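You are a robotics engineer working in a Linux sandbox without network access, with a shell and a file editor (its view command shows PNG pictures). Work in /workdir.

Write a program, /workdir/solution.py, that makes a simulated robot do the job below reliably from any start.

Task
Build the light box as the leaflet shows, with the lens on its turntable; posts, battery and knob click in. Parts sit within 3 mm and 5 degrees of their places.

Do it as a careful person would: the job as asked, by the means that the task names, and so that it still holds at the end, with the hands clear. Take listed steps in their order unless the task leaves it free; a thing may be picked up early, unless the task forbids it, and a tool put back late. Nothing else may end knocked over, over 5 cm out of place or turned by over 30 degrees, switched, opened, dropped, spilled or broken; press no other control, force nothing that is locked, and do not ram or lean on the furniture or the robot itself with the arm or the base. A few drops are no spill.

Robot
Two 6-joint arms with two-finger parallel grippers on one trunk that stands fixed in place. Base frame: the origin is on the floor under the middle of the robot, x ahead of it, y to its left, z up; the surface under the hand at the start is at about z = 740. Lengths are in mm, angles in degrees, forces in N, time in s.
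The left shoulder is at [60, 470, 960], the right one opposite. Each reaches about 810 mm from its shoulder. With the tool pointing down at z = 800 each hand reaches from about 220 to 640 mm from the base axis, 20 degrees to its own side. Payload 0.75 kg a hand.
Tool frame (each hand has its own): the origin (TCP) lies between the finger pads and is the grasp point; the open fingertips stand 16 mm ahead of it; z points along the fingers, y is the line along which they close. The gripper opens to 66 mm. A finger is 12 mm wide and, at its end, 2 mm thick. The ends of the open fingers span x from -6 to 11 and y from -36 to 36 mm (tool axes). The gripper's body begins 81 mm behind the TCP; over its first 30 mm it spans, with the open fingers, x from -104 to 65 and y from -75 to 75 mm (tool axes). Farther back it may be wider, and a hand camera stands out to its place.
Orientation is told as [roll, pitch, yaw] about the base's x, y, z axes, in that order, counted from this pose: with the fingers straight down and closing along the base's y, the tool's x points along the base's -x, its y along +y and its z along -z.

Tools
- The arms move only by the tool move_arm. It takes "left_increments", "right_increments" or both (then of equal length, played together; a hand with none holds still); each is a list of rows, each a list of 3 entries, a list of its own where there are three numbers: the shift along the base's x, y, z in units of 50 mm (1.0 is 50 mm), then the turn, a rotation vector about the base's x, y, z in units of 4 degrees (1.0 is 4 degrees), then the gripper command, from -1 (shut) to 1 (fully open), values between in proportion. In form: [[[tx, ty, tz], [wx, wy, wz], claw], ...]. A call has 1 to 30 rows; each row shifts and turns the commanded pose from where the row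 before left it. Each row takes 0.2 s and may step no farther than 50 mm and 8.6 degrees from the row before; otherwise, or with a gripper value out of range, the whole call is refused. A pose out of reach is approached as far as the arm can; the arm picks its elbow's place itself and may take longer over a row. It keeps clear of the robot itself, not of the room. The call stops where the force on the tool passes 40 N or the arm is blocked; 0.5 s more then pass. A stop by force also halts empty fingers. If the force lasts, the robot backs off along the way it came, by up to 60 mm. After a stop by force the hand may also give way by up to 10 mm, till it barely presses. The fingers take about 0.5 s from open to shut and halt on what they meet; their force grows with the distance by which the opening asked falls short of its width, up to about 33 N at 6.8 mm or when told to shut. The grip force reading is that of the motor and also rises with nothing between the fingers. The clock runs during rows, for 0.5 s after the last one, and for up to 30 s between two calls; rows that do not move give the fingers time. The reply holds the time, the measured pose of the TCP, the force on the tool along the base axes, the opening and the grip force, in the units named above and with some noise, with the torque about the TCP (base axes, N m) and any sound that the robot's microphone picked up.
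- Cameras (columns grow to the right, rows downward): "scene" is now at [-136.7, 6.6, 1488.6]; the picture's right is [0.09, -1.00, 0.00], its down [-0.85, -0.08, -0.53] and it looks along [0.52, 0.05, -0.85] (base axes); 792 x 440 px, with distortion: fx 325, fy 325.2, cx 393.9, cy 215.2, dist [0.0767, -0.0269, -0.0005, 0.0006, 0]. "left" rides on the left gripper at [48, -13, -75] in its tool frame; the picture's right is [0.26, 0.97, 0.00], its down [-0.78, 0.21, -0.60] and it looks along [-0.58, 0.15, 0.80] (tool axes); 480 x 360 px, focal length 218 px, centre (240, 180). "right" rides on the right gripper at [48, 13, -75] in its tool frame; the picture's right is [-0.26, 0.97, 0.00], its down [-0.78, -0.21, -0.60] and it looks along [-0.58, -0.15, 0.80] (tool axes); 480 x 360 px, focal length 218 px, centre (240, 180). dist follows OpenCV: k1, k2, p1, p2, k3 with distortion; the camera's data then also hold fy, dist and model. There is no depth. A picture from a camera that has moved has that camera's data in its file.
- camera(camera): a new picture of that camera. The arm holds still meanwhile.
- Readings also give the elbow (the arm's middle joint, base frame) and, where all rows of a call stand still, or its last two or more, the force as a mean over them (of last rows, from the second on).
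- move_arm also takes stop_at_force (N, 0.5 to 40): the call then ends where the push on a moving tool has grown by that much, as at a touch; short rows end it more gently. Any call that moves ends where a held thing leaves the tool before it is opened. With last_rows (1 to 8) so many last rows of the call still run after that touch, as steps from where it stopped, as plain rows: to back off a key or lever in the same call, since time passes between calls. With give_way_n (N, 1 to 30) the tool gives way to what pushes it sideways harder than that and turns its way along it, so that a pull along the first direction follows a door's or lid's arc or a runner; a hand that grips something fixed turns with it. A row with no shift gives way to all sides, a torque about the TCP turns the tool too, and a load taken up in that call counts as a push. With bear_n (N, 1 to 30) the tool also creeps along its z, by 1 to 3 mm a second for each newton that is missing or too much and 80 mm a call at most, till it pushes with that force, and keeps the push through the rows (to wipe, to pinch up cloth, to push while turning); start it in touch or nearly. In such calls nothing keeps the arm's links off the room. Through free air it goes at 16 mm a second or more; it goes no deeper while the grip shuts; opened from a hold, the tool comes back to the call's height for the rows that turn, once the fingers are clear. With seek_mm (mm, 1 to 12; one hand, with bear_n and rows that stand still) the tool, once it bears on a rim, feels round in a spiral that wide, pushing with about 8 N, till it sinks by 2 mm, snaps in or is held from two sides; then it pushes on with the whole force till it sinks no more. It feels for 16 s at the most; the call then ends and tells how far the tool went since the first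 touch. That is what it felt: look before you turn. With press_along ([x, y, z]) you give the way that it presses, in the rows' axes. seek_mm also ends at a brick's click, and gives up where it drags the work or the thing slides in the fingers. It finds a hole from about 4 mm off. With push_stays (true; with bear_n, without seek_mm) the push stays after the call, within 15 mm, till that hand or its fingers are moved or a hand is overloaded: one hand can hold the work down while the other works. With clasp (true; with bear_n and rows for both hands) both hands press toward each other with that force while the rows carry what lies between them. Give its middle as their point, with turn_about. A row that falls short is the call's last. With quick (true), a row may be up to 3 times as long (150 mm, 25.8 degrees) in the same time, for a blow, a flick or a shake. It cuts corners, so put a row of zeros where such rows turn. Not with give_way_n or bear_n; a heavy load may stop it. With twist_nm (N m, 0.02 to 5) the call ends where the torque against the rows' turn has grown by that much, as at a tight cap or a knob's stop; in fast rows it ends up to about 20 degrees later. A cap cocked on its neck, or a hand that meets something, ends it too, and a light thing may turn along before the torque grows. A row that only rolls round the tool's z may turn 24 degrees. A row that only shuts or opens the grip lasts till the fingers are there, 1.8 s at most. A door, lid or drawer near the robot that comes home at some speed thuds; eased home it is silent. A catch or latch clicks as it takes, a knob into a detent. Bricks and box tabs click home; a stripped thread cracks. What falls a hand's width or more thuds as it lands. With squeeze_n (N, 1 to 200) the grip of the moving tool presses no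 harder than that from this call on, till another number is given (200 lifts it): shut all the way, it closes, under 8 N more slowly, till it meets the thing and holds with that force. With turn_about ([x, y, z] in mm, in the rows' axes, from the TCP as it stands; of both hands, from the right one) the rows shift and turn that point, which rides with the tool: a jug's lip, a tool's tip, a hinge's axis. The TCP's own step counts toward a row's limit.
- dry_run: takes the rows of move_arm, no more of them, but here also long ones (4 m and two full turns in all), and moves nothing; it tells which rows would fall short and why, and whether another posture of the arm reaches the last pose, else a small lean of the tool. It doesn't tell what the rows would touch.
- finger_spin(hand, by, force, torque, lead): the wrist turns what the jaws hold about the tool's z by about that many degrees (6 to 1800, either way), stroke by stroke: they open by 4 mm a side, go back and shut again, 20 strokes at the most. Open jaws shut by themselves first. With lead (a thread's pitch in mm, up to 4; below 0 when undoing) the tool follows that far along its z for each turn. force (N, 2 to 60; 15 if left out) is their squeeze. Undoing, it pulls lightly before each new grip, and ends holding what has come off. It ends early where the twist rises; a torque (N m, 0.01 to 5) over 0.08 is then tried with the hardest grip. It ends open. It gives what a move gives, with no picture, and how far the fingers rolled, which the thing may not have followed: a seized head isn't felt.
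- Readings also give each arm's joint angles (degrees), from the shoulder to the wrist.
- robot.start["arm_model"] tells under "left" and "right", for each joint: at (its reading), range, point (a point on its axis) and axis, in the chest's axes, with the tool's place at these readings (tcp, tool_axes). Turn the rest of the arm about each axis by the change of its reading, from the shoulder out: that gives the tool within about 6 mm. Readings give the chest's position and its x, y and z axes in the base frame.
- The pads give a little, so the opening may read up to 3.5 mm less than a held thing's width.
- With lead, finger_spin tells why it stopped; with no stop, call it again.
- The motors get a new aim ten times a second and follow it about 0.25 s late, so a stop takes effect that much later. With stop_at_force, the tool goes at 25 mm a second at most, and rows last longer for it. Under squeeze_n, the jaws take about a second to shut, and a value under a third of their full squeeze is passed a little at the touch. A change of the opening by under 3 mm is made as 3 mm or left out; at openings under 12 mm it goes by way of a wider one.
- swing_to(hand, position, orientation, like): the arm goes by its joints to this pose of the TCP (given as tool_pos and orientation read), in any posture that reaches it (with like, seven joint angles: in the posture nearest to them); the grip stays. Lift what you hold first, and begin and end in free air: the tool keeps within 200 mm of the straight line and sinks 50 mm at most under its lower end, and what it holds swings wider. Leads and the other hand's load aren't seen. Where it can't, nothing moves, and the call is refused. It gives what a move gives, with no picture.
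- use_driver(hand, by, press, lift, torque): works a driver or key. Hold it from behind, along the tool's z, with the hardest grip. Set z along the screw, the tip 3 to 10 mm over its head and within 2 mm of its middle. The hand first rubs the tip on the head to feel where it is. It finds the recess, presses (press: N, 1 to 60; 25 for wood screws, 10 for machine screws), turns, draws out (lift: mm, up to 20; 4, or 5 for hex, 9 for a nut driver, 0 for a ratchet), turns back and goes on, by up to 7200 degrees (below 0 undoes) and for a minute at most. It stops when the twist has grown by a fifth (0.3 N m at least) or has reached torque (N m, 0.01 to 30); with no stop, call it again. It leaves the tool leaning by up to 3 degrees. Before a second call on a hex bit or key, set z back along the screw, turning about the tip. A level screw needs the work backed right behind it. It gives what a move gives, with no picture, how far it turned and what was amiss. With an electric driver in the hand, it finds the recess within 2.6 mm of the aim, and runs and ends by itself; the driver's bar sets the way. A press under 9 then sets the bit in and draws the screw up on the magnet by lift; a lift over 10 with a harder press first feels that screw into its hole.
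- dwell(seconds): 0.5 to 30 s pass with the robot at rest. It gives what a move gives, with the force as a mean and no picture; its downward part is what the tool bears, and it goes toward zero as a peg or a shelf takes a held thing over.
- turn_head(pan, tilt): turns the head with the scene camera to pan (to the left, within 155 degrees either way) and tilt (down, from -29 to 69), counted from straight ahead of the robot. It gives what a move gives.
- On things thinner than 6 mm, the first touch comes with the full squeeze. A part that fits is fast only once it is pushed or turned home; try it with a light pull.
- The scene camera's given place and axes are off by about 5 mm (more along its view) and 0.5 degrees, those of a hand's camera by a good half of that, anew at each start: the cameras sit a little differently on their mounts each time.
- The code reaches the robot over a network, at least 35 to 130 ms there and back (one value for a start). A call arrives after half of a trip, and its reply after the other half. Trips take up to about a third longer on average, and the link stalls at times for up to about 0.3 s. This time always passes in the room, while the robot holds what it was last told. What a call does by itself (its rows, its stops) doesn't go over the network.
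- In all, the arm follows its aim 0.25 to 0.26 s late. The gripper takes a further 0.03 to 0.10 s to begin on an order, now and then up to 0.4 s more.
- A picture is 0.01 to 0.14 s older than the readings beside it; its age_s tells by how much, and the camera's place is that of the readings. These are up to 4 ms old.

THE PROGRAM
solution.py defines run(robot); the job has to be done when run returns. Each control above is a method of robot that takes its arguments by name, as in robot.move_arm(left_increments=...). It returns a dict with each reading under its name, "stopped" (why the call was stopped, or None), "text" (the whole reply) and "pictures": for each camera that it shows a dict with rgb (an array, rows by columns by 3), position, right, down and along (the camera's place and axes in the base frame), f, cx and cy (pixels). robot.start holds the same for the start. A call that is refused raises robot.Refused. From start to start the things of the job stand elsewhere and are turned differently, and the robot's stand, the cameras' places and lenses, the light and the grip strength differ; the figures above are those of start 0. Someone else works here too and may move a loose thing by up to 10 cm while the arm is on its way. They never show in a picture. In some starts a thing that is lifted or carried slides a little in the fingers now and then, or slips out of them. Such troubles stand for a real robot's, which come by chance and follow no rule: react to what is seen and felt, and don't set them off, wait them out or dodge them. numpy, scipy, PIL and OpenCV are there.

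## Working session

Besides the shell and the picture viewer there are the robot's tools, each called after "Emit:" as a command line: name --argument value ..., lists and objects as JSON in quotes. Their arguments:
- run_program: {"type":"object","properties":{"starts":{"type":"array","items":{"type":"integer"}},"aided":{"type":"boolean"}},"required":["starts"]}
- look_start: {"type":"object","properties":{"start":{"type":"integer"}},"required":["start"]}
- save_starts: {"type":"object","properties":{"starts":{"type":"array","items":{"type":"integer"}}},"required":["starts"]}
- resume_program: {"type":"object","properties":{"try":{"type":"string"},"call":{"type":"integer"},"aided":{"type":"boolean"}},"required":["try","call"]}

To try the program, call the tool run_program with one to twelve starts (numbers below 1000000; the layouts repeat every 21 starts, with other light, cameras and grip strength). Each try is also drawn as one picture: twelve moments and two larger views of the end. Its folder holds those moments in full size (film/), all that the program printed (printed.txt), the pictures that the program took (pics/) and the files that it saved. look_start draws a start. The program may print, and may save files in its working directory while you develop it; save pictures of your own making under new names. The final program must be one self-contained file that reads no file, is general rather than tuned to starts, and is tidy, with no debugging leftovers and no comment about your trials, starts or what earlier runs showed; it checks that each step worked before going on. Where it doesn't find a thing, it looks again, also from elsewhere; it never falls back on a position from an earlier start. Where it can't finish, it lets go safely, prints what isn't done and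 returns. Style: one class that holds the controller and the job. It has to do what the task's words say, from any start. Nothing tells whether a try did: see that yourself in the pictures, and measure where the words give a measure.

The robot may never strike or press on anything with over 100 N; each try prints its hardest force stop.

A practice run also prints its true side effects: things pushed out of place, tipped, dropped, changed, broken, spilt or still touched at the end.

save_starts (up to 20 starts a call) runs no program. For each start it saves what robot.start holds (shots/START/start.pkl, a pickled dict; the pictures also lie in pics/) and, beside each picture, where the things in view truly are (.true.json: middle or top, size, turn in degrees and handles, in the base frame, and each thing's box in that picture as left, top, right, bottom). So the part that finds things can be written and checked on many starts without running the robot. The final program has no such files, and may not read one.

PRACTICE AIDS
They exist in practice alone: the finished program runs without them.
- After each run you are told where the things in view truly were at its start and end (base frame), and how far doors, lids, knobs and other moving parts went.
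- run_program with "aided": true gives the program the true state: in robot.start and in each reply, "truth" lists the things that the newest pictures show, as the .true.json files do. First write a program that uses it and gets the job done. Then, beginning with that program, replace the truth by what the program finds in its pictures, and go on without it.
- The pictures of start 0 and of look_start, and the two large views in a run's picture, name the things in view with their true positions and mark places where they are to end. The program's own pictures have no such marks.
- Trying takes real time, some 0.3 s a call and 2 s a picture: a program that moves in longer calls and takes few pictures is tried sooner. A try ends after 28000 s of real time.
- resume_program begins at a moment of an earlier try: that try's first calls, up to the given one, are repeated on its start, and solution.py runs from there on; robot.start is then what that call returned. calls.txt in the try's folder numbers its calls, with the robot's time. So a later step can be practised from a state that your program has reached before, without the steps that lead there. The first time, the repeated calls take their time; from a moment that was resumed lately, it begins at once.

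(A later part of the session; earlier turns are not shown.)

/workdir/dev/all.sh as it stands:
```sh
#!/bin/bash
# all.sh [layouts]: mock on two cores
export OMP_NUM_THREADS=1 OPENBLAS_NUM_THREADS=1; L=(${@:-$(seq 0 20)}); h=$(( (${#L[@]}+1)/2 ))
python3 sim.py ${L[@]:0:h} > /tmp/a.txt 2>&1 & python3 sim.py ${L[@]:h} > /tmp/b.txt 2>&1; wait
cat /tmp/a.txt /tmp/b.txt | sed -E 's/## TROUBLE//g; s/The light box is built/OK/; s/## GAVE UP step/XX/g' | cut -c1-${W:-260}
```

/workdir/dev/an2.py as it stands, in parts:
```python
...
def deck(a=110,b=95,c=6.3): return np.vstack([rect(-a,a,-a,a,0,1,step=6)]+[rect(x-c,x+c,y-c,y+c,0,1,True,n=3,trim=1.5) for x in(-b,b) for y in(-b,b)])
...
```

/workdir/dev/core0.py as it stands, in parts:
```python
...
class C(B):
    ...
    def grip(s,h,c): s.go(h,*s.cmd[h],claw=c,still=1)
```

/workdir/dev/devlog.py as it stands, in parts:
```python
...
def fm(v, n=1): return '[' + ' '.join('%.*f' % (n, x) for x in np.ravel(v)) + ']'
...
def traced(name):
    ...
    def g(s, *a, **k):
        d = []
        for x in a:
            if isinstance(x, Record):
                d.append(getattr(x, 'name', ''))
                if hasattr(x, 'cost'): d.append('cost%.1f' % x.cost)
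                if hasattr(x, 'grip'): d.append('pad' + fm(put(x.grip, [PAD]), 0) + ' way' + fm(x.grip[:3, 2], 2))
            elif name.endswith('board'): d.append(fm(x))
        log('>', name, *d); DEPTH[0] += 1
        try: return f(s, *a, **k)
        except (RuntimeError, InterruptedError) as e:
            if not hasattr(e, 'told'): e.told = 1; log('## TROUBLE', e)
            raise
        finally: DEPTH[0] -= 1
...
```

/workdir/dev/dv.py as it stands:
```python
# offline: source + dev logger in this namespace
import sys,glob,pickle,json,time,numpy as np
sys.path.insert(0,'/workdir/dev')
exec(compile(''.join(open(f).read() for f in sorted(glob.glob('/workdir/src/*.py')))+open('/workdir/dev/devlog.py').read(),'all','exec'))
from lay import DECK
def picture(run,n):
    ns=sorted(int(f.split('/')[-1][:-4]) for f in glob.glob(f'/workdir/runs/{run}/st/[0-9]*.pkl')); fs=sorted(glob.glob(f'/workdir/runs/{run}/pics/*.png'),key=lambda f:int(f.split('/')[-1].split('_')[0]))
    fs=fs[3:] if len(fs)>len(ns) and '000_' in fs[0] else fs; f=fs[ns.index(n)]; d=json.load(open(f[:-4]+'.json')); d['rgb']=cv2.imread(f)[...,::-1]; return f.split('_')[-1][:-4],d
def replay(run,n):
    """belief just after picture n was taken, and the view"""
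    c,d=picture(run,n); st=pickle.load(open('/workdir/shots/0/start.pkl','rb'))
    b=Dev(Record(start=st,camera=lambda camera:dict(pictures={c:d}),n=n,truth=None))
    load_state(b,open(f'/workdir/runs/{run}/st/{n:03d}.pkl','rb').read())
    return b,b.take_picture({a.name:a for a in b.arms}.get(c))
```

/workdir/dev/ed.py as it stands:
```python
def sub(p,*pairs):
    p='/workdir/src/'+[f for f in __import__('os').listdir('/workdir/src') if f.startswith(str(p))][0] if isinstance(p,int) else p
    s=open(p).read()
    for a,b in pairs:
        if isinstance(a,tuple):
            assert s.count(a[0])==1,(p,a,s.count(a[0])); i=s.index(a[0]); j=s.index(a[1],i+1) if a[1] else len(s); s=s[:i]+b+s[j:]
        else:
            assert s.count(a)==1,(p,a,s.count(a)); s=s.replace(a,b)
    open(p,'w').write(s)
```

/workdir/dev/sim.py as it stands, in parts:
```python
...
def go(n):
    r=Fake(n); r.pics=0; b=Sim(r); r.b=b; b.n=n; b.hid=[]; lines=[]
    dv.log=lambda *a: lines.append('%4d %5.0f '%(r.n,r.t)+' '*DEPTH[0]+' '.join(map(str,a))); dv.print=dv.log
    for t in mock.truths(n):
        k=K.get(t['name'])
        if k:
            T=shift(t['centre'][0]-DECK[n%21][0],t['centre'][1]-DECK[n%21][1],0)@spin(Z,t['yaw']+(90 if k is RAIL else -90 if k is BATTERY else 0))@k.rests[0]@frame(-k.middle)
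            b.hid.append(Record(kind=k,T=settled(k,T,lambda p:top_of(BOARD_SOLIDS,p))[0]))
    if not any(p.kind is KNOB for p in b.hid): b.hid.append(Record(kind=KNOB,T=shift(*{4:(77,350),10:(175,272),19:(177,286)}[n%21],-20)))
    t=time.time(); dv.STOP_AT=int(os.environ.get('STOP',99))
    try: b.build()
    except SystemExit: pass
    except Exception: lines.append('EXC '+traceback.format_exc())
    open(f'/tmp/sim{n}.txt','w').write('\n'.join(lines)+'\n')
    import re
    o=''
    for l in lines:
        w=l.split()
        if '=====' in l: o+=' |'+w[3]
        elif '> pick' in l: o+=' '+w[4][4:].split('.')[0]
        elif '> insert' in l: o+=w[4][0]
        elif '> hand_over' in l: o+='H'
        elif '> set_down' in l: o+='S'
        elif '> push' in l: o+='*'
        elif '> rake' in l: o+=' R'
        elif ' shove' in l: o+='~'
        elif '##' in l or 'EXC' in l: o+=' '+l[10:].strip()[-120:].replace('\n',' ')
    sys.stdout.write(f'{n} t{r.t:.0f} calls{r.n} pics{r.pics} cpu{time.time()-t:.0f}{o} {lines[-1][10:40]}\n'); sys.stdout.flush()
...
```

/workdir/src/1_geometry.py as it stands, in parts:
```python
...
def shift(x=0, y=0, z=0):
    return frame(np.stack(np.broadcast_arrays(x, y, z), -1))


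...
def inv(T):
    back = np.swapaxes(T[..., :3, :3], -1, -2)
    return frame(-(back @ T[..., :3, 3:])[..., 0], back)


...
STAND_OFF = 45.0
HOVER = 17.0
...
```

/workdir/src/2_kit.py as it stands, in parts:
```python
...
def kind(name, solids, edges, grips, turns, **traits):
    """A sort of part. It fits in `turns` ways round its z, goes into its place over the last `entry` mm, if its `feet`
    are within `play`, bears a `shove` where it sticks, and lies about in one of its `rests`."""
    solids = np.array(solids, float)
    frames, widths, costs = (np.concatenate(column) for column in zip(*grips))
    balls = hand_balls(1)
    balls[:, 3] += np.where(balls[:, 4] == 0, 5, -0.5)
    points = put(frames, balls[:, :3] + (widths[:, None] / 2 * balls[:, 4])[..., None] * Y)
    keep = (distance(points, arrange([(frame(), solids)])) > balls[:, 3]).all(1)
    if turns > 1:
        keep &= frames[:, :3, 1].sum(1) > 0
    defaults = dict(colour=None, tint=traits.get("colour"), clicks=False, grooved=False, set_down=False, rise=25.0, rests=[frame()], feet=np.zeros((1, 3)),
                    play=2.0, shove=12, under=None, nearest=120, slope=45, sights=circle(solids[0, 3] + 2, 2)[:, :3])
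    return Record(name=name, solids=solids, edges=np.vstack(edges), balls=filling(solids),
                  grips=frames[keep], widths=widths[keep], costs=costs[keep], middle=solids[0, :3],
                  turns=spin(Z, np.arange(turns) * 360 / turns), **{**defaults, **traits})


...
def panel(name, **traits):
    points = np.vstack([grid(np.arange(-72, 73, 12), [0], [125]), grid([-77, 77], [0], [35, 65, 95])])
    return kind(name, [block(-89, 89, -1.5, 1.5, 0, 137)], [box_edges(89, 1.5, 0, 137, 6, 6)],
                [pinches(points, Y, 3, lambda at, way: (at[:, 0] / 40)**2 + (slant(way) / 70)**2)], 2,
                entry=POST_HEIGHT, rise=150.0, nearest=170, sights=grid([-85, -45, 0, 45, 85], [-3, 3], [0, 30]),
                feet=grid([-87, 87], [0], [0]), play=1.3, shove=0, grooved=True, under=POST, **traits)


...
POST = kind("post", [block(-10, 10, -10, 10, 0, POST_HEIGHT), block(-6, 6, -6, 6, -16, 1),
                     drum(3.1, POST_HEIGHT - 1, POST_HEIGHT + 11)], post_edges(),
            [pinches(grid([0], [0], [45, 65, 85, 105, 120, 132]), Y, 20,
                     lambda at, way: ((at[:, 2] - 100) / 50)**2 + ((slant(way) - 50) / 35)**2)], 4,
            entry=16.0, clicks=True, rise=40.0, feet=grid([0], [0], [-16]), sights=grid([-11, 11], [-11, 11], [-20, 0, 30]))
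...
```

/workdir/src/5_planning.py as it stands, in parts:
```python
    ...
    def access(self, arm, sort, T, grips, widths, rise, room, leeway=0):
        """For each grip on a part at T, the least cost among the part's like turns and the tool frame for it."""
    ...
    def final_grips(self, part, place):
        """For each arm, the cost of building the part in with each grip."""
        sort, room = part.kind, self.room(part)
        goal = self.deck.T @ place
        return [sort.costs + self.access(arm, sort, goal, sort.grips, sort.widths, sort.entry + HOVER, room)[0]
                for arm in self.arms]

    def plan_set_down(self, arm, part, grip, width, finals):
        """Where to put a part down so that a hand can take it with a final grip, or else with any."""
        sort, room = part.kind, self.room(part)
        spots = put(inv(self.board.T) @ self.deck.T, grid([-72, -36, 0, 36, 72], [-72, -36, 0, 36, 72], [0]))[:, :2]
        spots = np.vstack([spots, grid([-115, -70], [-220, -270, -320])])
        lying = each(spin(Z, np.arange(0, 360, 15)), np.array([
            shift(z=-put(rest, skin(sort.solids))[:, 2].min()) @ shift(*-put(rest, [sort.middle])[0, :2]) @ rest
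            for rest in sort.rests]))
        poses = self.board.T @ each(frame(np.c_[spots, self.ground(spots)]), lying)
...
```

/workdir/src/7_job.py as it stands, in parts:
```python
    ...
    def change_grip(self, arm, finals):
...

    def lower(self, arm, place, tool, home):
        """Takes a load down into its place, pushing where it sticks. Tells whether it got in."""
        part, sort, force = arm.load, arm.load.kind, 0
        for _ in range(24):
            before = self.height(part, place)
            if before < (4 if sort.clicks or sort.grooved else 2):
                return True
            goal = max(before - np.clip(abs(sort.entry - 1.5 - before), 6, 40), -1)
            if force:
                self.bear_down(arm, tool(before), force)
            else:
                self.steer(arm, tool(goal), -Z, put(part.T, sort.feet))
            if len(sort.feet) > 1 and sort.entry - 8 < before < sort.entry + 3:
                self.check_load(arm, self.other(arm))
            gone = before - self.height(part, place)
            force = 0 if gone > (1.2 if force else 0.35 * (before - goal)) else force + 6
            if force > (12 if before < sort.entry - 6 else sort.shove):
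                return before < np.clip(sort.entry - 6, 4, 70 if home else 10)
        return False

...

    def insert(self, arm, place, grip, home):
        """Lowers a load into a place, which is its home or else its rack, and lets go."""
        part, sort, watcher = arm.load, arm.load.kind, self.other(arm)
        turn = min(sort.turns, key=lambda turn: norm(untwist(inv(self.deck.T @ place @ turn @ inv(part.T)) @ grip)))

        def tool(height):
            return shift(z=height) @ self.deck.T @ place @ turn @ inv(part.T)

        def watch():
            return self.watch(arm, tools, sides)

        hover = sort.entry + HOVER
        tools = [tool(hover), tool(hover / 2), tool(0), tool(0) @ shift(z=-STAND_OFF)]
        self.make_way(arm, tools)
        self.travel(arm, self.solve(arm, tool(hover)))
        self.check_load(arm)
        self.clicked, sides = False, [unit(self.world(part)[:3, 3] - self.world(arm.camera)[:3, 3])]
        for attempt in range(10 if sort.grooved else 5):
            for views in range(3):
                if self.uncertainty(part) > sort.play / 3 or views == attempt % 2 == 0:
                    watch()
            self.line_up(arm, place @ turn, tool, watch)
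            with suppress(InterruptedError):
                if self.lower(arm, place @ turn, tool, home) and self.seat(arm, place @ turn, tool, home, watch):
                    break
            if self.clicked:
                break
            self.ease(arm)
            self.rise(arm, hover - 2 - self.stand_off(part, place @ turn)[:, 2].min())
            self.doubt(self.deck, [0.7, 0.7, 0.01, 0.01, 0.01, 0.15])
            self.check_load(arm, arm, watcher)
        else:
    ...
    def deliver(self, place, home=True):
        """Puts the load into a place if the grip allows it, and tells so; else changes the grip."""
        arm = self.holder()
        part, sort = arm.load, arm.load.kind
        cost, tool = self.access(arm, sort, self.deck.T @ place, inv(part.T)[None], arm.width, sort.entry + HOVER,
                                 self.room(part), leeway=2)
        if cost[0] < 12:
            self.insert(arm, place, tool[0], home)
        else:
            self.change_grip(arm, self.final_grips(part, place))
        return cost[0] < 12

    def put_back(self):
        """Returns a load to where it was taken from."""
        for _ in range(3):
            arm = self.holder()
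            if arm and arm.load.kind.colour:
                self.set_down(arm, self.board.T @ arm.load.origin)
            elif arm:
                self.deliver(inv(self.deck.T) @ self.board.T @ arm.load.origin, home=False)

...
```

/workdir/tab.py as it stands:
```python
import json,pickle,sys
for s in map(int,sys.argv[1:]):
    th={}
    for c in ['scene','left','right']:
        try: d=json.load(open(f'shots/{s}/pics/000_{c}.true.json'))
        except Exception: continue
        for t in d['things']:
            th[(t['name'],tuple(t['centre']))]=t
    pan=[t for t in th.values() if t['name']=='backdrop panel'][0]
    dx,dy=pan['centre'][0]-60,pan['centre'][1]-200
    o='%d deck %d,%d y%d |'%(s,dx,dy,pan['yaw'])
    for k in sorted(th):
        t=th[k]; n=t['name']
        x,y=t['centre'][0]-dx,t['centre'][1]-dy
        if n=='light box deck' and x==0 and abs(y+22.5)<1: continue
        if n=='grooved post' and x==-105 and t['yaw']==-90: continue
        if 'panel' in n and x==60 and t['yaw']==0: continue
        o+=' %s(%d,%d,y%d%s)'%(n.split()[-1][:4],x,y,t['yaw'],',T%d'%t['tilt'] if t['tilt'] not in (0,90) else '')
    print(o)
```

```bash
cd /workdir/dev; python3 - <<'E'
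from ed import sub
sub(2,("grooved=False, set_down=False,","grooved=False, drops=[0], set_down=False,"),("grooved=True, under=POST","grooved=True, drops=[0, 18, 36], under=POST"))
sub(5,(('''        """For each arm, the cost of building the part in with each grip."""''',"    def plan_set_down"),'''        """For each arm, the cost of building the part in with each grip."""
        sort, room = part.kind, self.room(part)
        return [sort.costs + np.min([self.access(arm, sort, shift(z=drop) @ self.deck.T @ place, sort.grips, sort.widths,
                                                 sort.entry + HOVER - drop, room)[0] + drop / 6 for drop in sort.drops], 0)
                for arm in self.arms]

'''))
sub(7,("def lower(self, arm, place, tool, home):","def lower(self, arm, place, tool, home, drop):"),
 ("if before < (4 if sort.clicks or sort.grooved else 2):","if before < drop + (4 if sort.clicks or sort.grooved else 2):"),
 ("6, 40), -1)","6, 40), drop - 1)"),
 ("def insert(self, arm, place, grip, home):","def insert(self, arm, place, grip, home, drop):"),
 ('''its rack, and lets go."""''','''its rack, and lets go within a drop of the bottom."""'''),
 ("tool(hover / 2), tool(0), tool(0) @ shift(z=-STAND_OFF)]","tool(hover / 2), tool(drop), tool(drop) @ shift(z=-STAND_OFF)]"),
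 ("self.lower(arm, place @ turn, tool, home) and","self.lower(arm, place @ turn, tool, home, drop) and"),
 (("        cost, tool = self.access(arm, sort, self.deck.T @ place, inv","    def put_back"),'''        for drop in sort.drops if home else [0]:
            cost, tool = self.access(arm, sort, shift(z=drop) @ self.deck.T @ place, inv(part.T)[None], arm.width,
                                     sort.entry + HOVER - drop, self.room(part), leeway=2)
            if cost[0] < 12:
                self.insert(arm, place, tool[0], home, drop)
                return True
        self.change_grip(arm, self.final_grips(part, place))
        return False

'''))
sub('/workdir/dev/devlog.py',("            elif name.endswith('board'): d.append(fm(x))","            elif name == 'insert' and x is a[-1] and x: d.append('drop%s' % x)"))
sub('/workdir/dev/sim.py',("o+=w[4][0]\n        elif '> hand","o+=w[4][0]+(w[5][4:] if len(w)>5 else '')\n        elif '> hand"))
E
time W=230 timeout 570 ./all.sh 7 14 3 4 5 16 1 9 8 17
```

```text
7 t943 calls437 pics157 cpu44 |0 1r |1~~~ 1r |2 R 1**l 8S 2r |3 14S 4r |4 1r |5 1l |6 1l |7 1l |8 9l18 |9 6Hr |10 1l |11 10Hl |12 2r |13 8r |14 2r~  OK.
14 t1185 calls532 pics191 cpu76 |0 1r |1~~~ 0r |2 R 1**l R 3***r 4r |3 R 1***l R 3**r 4r |4 1r |5 1l |6 1l |7 1l |8 9l18 |9 6Hr |10 1l |11 10Hl |12 2r |13 8r |14 2r~  OK.
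3 t746 calls367 pics138 cpu38 |0 1r |1~~ 0r |2 3r |3 7S 3r |4 1r |5 1r |6 1l |7 1l |8 7Hr |9 7Hr |10 2l |11 3r |12 2r |13 2r |14 2r  OK.
4 t867 calls404 pics147 cpu42 |0 1l |1~~ 1r |2 4l |3 R 1*l 8S 4r |4 2r |5 1l |6 1l |7 1l |8 5l |9 7Hr |10 0l |11 10Hl |12 2r |13 5r |14 3r  OK.
5 t713 calls336 pics127 cpu25 |0 1r |1 1r |2 3l |3 3r |4 1r |5 1l |6 1l |7 1l |8 3l |9 8l18 |10 0l |11 9Hl |12 2r |13 5r |14 3r  OK.
16 t1027 calls466 pics168 cpu55 |0 1r |1~~~ 1r |2 R 1***l 4r |3 R 3**r 14S 4r |4 1r |5 1l |6 1l |7 1l |8 9l18 |9 6Hr |10 1l |11 10Hl |12 2r |13 4r |14 2r~  OK.
1 t859 calls408 pics151 cpu38 |0 1l |1~~ 0r |2 R 1**l 8S 2r |3 7S 4r |4 1r |5 1l |6 1l |7 1l |8 8l18 |9 7Hr |10 1l |11 8r |12 2r |13 5r |14 2r  OK.
9 t952 calls443 pics159 cpu50 |0 1r |1~~ 0r |2 R 1*l 8S 2r |3 R 1**l 3r |4 1r |5 1l |6 1l |7 1l |8 7Hr |9 7Hr |10 1l |11 7r |12 2r |13 2r |14 2r  OK.
8 t785 calls384 pics143 cpu42 |0 0r |1 0r |2 R 1*l 6r |3 14S 4r |4 1r |5 1r |6 1r |7 1l |8 10Hr |9 7Hr |10 2l |11 3r |12 2r |13 2r |14 2r  OK.
17 t712 calls345 pics131 cpu30 |0 0r |1 0r |2 3r |3 7S 4r |4 1r |5 1r |6 1r |7 1l |8 6r |9 6Hr |10 8l18 |11 2r |12 2r |13 2r |14 2r  OK.
real	3m44.618s
user	6m49.800s
sys	0m23.679s
```

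```bash
cd /workdir; awk '$1<=330' runs/023_start86/out.txt | grep -E "> push|expected|=====|##|> rake|shove|detect knob|> pick" | sed -E 's/ +/ /g; s/^ //' | cut -c1-130 | head -60; grep -E "> push|expected" /tmp/sim2.txt | head; python3 tab.py 2 | head -20
```

```text
5 7 detect knob 0.84 [153.0 112.0 -11.0] yaw0
20 60 ===== 0 turntable deck [495.0 -65.4 769.9 0.0 0.0 -0.2]
22 65 > pick cost1.8 pad[-0 -0 19] way[-0.22 -0.13 -0.97]
49 100 ===== 1 lens deck [494.9 -64.1 769.7 0.0 0.0 -0.2]
57 113 shove [-25.0 -0.3 -0.0] gone [-26.5 -2.3 0.1] F [16 6 -1] deck [-24.4 -2.0 0.0 -0.0 -0.0 1.3]
59 114 shove [-9.5 1.4 -0.0] gone [-8.7 0.0 0.1] F [17 7 -2] deck [-32.9 -1.9 0.0 -0.0 0.0 1.6]
65 124 > pick cost0.4 pad[-0 0 36] way[-0.00 -0.00 -1.00]
94 173 ===== 2 knob deck [462.7 -66.3 769.7 0.0 -0.0 1.5]
97 180 detect knob 0.99 [154.5 113.5 -11.0] yaw0
97 180 > rake knob
97 180 > pick cost1.1 pad[-0 0 132] way[-0.00 -0.79 -0.61]
106 197 > push left knob at [155 113 90] stick [168 136] [119 50]
115 222 expected [110 35 -90]
117 226 detect knob 0.98 [109.0 36.8 -11.0] yaw0
117 226 > push left knob at [110 35 -90] stick [124 59] [100 17]
126 245 expected [92 2 -90]
128 252 detect knob 1.00 [88.5 3.6 -11.0] yaw0
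150 292 > rake knob
150 292 ## TROUBLE the knob is out of reach
150 292 ===== 2 knob deck [463.0 -67.3 769.8 0.0 0.0 1.5]
150 292 > rake knob
150 292 ## TROUBLE the knob is out of reach
150 292 ===== 2 knob deck [463.0 -67.3 769.8 0.0 0.0 1.5]
150 292 > rake knob
150 292 ## TROUBLE the knob is out of reach
150 292 ===== 2 knob deck [463.0 -67.3 769.8 0.0 0.0 1.5]
150 292 > rake knob
150 292 ## TROUBLE the knob is out of reach
150 292 ===== 2 knob deck [463.0 -67.3 769.8 0.0 0.0 1.5]
150 292 > rake knob
150 292 ## TROUBLE the knob is out of reach
150 292 ## GAVE UP step
150 292 ===== 3 battery deck [463.0 -67.3 769.8 0.0 0.0 1.5]
153 314 > rake battery
153 314 > pick cost0.8 pad[0 0 132] way[0.00 0.79 -0.61]
162 330 > push right battery at [154 15 -16] stick [133 73] [118 21]
172 352 expected [158 -7 17]
174 354 > push right battery at [161 -0 2] stick [153 49] [143 20]
182 368 expected [160 -15 15]
206 415 > pick cost7.6 pad[-0 -4 32] way[-0.00 0.71 0.71]
223 443 > pick cost2.8 pad[0 -0 32] way[-0.00 0.79 -0.61]
256 507 ===== 4 post deck [463.6 -66.9 770.0 -0.0 0.0 1.6]
256 507 > pick cost1.3 pad[0 -0 105] way[0.00 0.61 -0.79]
288 564 ===== 5 post deck [463.1 -67.9 770.1 -0.0 0.0 1.4]
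288 564 > pick cost1.6 pad[-0 0 105] way[-0.00 -0.79 -0.61]
319 623 ===== 6 post deck [463.4 -68.5 770.1 -0.0 0.0 1.1]
319 623 > pick cost1.7 pad[-0 -0 105] way[-0.00 -0.71 -0.71]
  68   158  > push left knob at [155 113 -72] stick [170 134] [114 53]
  75   181    expected [104 39 -72]
  96   222  > push right knob at [111 33 -69] stick [118 58] [99 -6]
 103   239    expected [95 -22 -69]
 145   327  > push left battery at [154 17 -18] stick [141 73] [120 30]
 152   351    expected [153 -3 13]
2 deck 490,-65 y0 | knob(155,113,y-162) batt(154,17,y-18) bar(60,-365,y0) bar(74,-324,y179) lens(-125,-318,y-2) rail(60,-255,y-90) rail(60,-205,y-90) turn(-170,-205,y-148,T20)
```

```bash
cd /workdir; wc -l src/*.py; grep -n "def " src/5_planning.py src/7_job.py
```

```text
   342 src/1_geometry.py
   199 src/2_kit.py
   148 src/3_pictures.py
   329 src/4_belief.py
   380 src/5_planning.py
   161 src/6_moving.py
   653 src/7_job.py
  2212 total
src/5_planning.py:3:    def room(self, *but, more=()):
src/5_planning.py:8:    def solve(self, arm, T, *longest):
src/5_planning.py:11:    def tool_at(self, arm, q):
src/5_planning.py:14:    def hand_at(self, arm, T, gap):
src/5_planning.py:17:    def balls(self, arm, q, gap):
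src/5_planning.py:26:    def clearance(self, arm, q, gap, room, load=None, others=None):
src/5_planning.py:35:    def route(self, arm, goal, margin):
src/5_planning.py:41:        def excess(q):
src/5_planning.py:45:        def linked(a, b):
src/5_planning.py:77:    def detours(self, arm, ends):
src/5_planning.py:89:    def reach_cost(self, arm, tools, rise, leeway=0):
src/5_planning.py:94:    def crowding(self, arm, tools, widths, rise, room, leeway=0):
src/5_planning.py:104:    def access(self, arm, sort, T, grips, widths, rise, room, leeway=0):
src/5_planning.py:113:    def final_grips(self, part, place):
src/5_planning.py:120:    def plan_set_down(self, arm, part, grip, width, finals):
src/5_planning.py:151:    def plan_hand_over(self, arm, part, grip, width, finals):
src/5_planning.py:175:        def crowded(k):
src/5_planning.py:188:    def plan_change(self, arm, part, grip, width, finals):
src/5_planning.py:195:    def plan_pick(self, part, finals, direct_only=False):
src/5_planning.py:201:        def pick(k, cost, direct=False):
src/5_planning.py:220:    def plan_fetch(self, parts, finals):
src/5_planning.py:224:    def footing(self, part):
src/5_planning.py:230:    def room_at_rest(self, part):
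src/5_planning.py:235:    def remoteness(self, part, foot):
src/5_planning.py:247:        def remoteness(feet):
src/5_planning.py:254:    def plan_harbour(self, part, least):
src/5_planning.py:265:        def surcharge(k):
src/5_planning.py:276:    def strokes(self, part):
src/5_planning.py:292:    def plan_stick(self, arm, starts, ends, costs, room):
src/5_planning.py:298:        def crowded(k):
src/5_planning.py:305:    def plan_push(self, arm, part):
src/5_planning.py:326:    def plan_rake(self, arm, part):
src/5_planning.py:333:    def plan_stroke(self, tools, costs, width, way, room):
src/5_planning.py:343:    def plan_touch(self, point, gap, way, wish):
src/5_planning.py:352:    def viewpoint(self, arm, points, others=None, unlike=(), nearest=130, slope=45, margin=20):
src/5_planning.py:371:        def unseen(k):
src/7_job.py:3:    def survey(self):
src/7_job.py:13:    def find_deck(self):
src/7_job.py:34:    def calibrate(self, arm):
src/7_job.py:49:    def loose(self, sort):
src/7_job.py:52:    def built(self, place):
src/7_job.py:55:    def forget(self, part):
src/7_job.py:58:    def spot(self, view, sort, spots=WORK_AREA, least=0.3):
src/7_job.py:71:    def take_stock(self):
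src/7_job.py:79:    def inspect(self, points, *bodies, arms=None, sides=None, **wishes):
src/7_job.py:93:    def outline(self, part):
src/7_job.py:98:    def search(self, sort):
src/7_job.py:112:    def examine(self, part):
src/7_job.py:137:    def find(self, sort):
src/7_job.py:151:    def holds(self, arm):
src/7_job.py:154:    def close_on(self, arm, part, grip, width):
src/7_job.py:156:        def tool(back):
src/7_job.py:181:    def grasp(self, arm, part, grip, width):
src/7_job.py:189:    def let_go(self, arm):
src/7_job.py:197:    def put_down(self, arm, base, spread):
src/7_job.py:202:    def abandon(self, arm):
src/7_job.py:209:    def check_load(self, arm, *watchers):
src/7_job.py:217:    def pick(self, plan):
src/7_job.py:229:    def hand_over(self, arm, plan):
src/7_job.py:237:    def set_down(self, arm, pose):
src/7_job.py:238:        def tool(height):
src/7_job.py:250:    def change_grip(self, arm, finals):
src/7_job.py:263:    def within_reach(self, part):
src/7_job.py:267:    def push(self, arm, part, plan):
src/7_job.py:269:        def tool(pose, height):
src/7_job.py:286:    def rake(self, part):
src/7_job.py:313:    def shove(self, arm, way, force, free=0):
src/7_job.py:325:    def draw_deck(self):
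src/7_job.py:327:        def way():
src/7_job.py:353:    def return_deck(self):
src/7_job.py:371:    def bring_tips(self, plan, gap, body):
src/7_job.py:383:    def watch(self, arm, tools, sides):
src/7_job.py:393:    def stand_off(self, part, place):
src/7_job.py:397:    def height(self, part, place):
src/7_job.py:400:    def line_up(self, arm, place, tool, watch):
src/7_job.py:413:    def lower(self, arm, place, tool, home, drop):
src/7_job.py:433:    def seat(self, arm, place, tool, home, watch):
src/7_job.py:447:    def press(self, arm, tool, forces):
src/7_job.py:454:    def press_top(self, part):
src/7_job.py:466:    def insert(self, arm, place, grip, home, drop):
src/7_job.py:471:        def tool(height):
src/7_job.py:474:        def watch():
src/7_job.py:505:    def miss(self, part, place):
src/7_job.py:513:    def measure(self, part):
src/7_job.py:520:    def confirm(self, part, place):
src/7_job.py:539:    def holder(self):
src/7_job.py:542:    def deliver(self, place, home=True):
src/7_job.py:555:    def put_back(self):
src/7_job.py:564:    def step(self, sort, place):
src/7_job.py:587:    def recover(self):
src/7_job.py:602:    def persist(self, action, *arguments, tries=7):
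src/7_job.py:614:    def review(self):
src/7_job.py:616:        def astray(part):
src/7_job.py:633:    def empty_hands(self):
src/7_job.py:637:    def build(self):
src/7_job.py:652:def run(robot):
```

```bash
cd /workdir; sed -n 215,380p src/5_planning.py
```

```text
                    plans.append(plan)
                if sum(plan.cost < 25 for plan in plans) > 3 or len(plans) > 7:
                    break
        return best_of(plans)

    def plan_fetch(self, parts, finals):
        plan = best_of(self.plan_pick(part, finals, direct_only=True) for part in parts)
        return plan if plan and plan.cost < 9 else best_of([plan] + [self.plan_pick(part, finals) for part in parts[:2]])

    def footing(self, part):
        """The level frame on the board under a lying part, y along its width, and the part's sizes from there."""
        x, y, _ = put(part.T, [part.kind.middle])[0]
        foot = shift(x, y, BOARD_TOP) @ spin(Z, 90 + np.arctan2(part.T[1, 0], part.T[0, 0]) / RAD)
        return foot, np.abs(put(inv(foot) @ part.T, skin(part.solids[:1]))).max(0)

    def room_at_rest(self, part):
        """What will stand round a part once the hands have put back their loads."""
        loads = [arm.load for arm in self.arms if arm.load]
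        return self.room(part, *loads, more=[(self.board.T @ load.origin, load.solids) for load in loads])

    def remoteness(self, part, foot):
        """A function that tells how far, round the things on the board, and turned, footings of a part lie from one."""
        corner, cell = np.array([-100, -420]), 5
        cells = grid(np.arange(70), np.arange(170)).reshape(70, 170, 2) * cell + corner
        taken = distance(put(self.board.T, np.dstack([cells, np.full((70, 170), BOARD_TOP + 10)])), self.room(part)) < 0
        gaps = cell * (cv2.distanceTransform(np.uint8(~taken), cv2.DIST_L2, 5) - 0.5)
        toll = np.interp(gaps - self.footing(part)[1][:2].min(), [-30, 0, 25], [80, 12, 0])
        ways = 10 * np.maximum(norm(cells - foot[:2, 3]), cell) - 9 * cell
        steps = cell * norm(grid(np.arange(-2, 3), np.arange(-2, 3))).reshape(5, 5)
        for _ in range(80):
            ways = np.minimum(ways, grey_erosion(ways, structure=-steps) + toll)

        def remoteness(feet):
            turn = np.arccos(np.clip(np.abs(feet[..., :3, 0] @ foot[:3, 0]), 0, 1)) / RAD
            way = sample(ways.T.astype(np.float32) - 1e4, (feet[..., :2, 3] - corner) / cell) + 1e4
            return np.hypot(way, turn * (part.solids[0, 6] == 0))

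        return remoteness

    def plan_harbour(self, part, least):
        """The nearest footing, at least so far off, on and round which a hand can take a part."""
        (foot, size), rise, room = self.footing(part), part.kind.rise, self.room_at_rest(part)
        choices = grid(np.arange(20, 171, 15), np.arange(-300, 361, 15), np.arange(-90, 90, 15))
        feet = shift(*choices[:, :2].T, BOARD_TOP) @ spin(Z, choices[:, 2])
        feet = feet[distance(put(self.board.T @ feet, contour(size, part.solids[0, 6], 15)), room).min(1) > 12]
        tools = self.board.T @ each(feet, shift(z=0.65 * size[2]) @ pointing(0, [22.5, 37.5, 45, 52.5]) @ frame(-PAD))
        remoteness = self.remoteness(part, foot)(feet)
        remoteness[remoteness < least] = np.inf
        near, plans = frame(grid([-5, 5], [-5, 5], [0])), []

        def surcharge(k):
            around = each(near, tools[k])
            costs = self.reach_cost(arm, around, rise) + self.crowding(arm, around, np.full(len(around), 2 * size[1]), rise, room)
            return costs.reshape(len(near), -1).max(0)

        for arm in self.arms:
            costs = np.repeat(remoteness, 4) / 25 + np.where(self.reach_cost(arm, tools, rise, -1) < 9, 0, np.inf)
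            best, cost = cheapest(costs, surcharge, 64, 80)
            plans += [] if best is None else [Record(cost=cost, foot=feet[best // 4])]
        return best_of(plans)

    def strokes(self, part):
        """Straight strokes of a stick at a lying part: for each step the stick's frame, the part's footing,
        and a penalty for what the part has brushed against so far."""
        (foot, size), is_round = self.footing(part), part.solids[0, 6]
        half, rounding, asides = ((0, 0), size[0] + 6, [0]) if is_round else (size[:2], 11.5, np.arange(-36, 37, 6))
        azimuth, aside = grid(np.arange(0, 360, 7.5), asides).T
        lines = spin(Z, azimuth) @ shift(y=aside)
        ahead = put(lines, grid(np.arange(-90, 1), [0], [0]))[..., :2]
        backs = 91 - (norm(np.maximum(np.abs(ahead) - half, 0)) < rounding + 9).argmax(1)
        rods = (lines @ shift(-backs))[backs < 91, None] @ shift(np.arange(0, 100, 3))
        feet = foot @ pushed(half, rounding, rods[..., 0, 3] + 1j * rods[..., 1, 3])
        gaps = distance(put(self.board.T @ feet, contour(size, is_round, 6)), self.room_at_rest(part)).min(-1)
        gaps = np.minimum(gaps, (BOARD_SOLIDS[0, 3:5] - np.abs(feet[..., :2, 3] - BOARD_SOLIDS[0, :2])).min(-1) - 14)
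        brushes = np.maximum(np.minimum(gaps[:, :1], 5) - np.minimum.accumulate(gaps, 1), 0)
        return self.board.T @ foot @ rods @ shift(z=STICK_HEIGHT), feet, brushes**(3 if is_round else 2) / 3

    def plan_stick(self, arm, starts, ends, costs, room):
        """The one of some strokes that an arm can best make with a post."""
        stick = arm.load or Record(T=inv(POST.grips[STICK_GRIPS][0]), kind=POST)
        poses = np.array([shift(z=STICK_LIFT) @ starts, starts, (starts + ends) / 2, ends, shift(z=STICK_LIFT) @ ends])
        q = self.solve(arm, poses @ inv(stick.T))

        def crowded(k):
            gap = self.clearance(arm, q[:, k], 20, room, stick).min(0)
            return np.where(gap > 1, 5 / np.abs(gap), np.inf)

        best, cost = cheapest(costs + strain(arm, q).max(0), crowded, 96, 60)
        return None if best is None else Record(cost=cost, which=best)

    def plan_push(self, arm, part):
        """The stroke that brings a lying part nearest to where a hand can take it. A round part is pushed
        with a flat side of the post."""
        (sticks, feet, brushes), foot = self.strokes(part), self.footing(part)[0]
        turns = POST.turns if part.solids[0, 6] else spin(Z, np.arange(0, 360, 22.5))
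        for least in (14, 50, 100):
            harbour = self.plan_harbour(part, least)
            if harbour is None:
                break
            remoteness = self.remoteness(part, harbour.foot)
            gains = remoteness(foot) - remoteness(feet) - brushes
            best = (gains - 0.25 * np.arange(gains.shape[1])).argmax(1)
            lines, stops = np.tile(np.arange(len(best)), 2), np.r_[best, (best + 3) // 2]
            starts, ends = each(sticks[lines, 0], turns), each(sticks[lines, stops + 1], turns)
            costs = np.repeat(np.where(gains > 5, -gains / 5, np.inf)[lines, stops], len(turns))
            if plan := self.plan_stick(arm, starts, ends, costs, self.room(part, arm.load)):
                plan.start, plan.end = inv(self.world(part)) @ [starts[plan.which], ends[plan.which]]
                plan.outcome = inv(part.T) @ feet[lines, stops][plan.which // len(turns)] @ inv(foot) @ part.T
                return plan
        return None

    def plan_rake(self, arm, part):
        """How to get a post into a hand as a stick, if that hand can push a part nearer with it."""
        finals = [np.where(STICK_GRIPS & (other is arm), 0, np.inf) for other in self.arms]
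        stroke = self.plan_push(arm, part)
        fetch = stroke and self.plan_fetch(self.loose(POST), finals)
        return fetch and Record(cost=stroke.cost + 2 * fetch.cost, arm=arm, fetch=fetch, finals=finals)

    def plan_stroke(self, tools, costs, width, way, room):
        """The arm and the one of some tool frames with which to start along a way."""
        plans = []
        for arm in self.arms:
            totals = costs + self.reach_cost(arm, tools, 20) + self.reach_cost(arm, frame(way) @ tools, 20)
            totals += norm(self.solve(arm, tools)[..., 3::2]) / 150
            best, cost = cheapest(totals, lambda k: self.crowding(arm, tools[k], np.full(len(k), width), 20, room))
            plans += [] if best is None else [Record(cost=cost, arm=arm, tool=tools[best])]
        return best_of(plans)

    def plan_touch(self, point, gap, way, wish):
        """How to bring the fingertips to a point and on along a way, the fingers pointing about as wished."""
        choices = grid(np.arange(-90, 91, 15), np.arange(0, 46, 7.5), [-90, -45, 0, 45, 90])
        tools = frame(point) @ pointing(*choices.T) @ frame(-TIP)
        plan = self.plan_stroke(tools, 10 * norm(tools[:, :3, 2] - wish)**2, gap, way, self.room())
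        if plan is None:
            raise RuntimeError("no hand can push there")
        return plan

    def viewpoint(self, arm, points, others=None, unlike=(), nearest=130, slope=45, margin=20):
        """A posture from which an arm's camera sees points well, if possible from another side than before."""
        middle = points.mean(0)
        ray = camera_mount(arm.side)[:3, :3] @ unit([0, -0.2, 1])
        aimed = frame(axes=Rotation.align_vectors([Z], [ray])[0].as_matrix())
        choices = grid(np.array([1, 1.3, 1.7, 2.3, 3.1]) * nearest, np.arange(-150, 151, 15), [15, 30, 45, 60, 72],
                       [-90, -60, -30, 0, 30, 60, 90, 180])
        looks = pointing(*choices[:, 1:].T)
        tools = frame(middle) @ looks @ shift(z=-choices[:, 0]) @ aimed @ frame(-arm.camera.T[:3, 3])
        q = self.solve(arm, tools)
        costs = 0.3 * strain(arm, q) + 3 * np.log(choices[:, 0]) + 1.7 * (choices[:, 2] / slope - 1)**2
        costs += norm((q - self.posture(arm)) * LEVERS) / 900
        for direction in unlike[-3:]:
            costs += 3 * np.maximum(looks[:, :3, 2] @ direction, 0)**8
        room, others = self.room(), self.blockers(arm) if others is None else others
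        view = Record(arm=Record(gap=WIDEST), camera=arm.camera, dist=None, focal=218, centre=(240, 180),
                      free=np.pad(np.ones((330, 450), np.float32), 15))
        self.mask_fingers(view)

        def unseen(k):
            clear = self.clearance(arm, q[k], WIDEST, room, None, others) > margin
            eyes, shares = tools[k[clear]] @ arm.camera.T, np.zeros(len(k))
            shown = sample(view.free, project(view, put(inv(eyes), points))) > 0.99
            shares[clear] = (shown & ~hidden(eyes[:, None, :3, 3], points, room, others)).mean(1)
            return np.where(shares > 0, -4 * np.log(shares + 0.01), np.inf)

        best, cost = cheapest(costs, unseen, 128, 40)
        return None if best is None else Record(arm=arm, q=q[best], cost=cost, along=unit(middle - put(tools[best], [arm.camera.T[:3, 3]])[0]))
```

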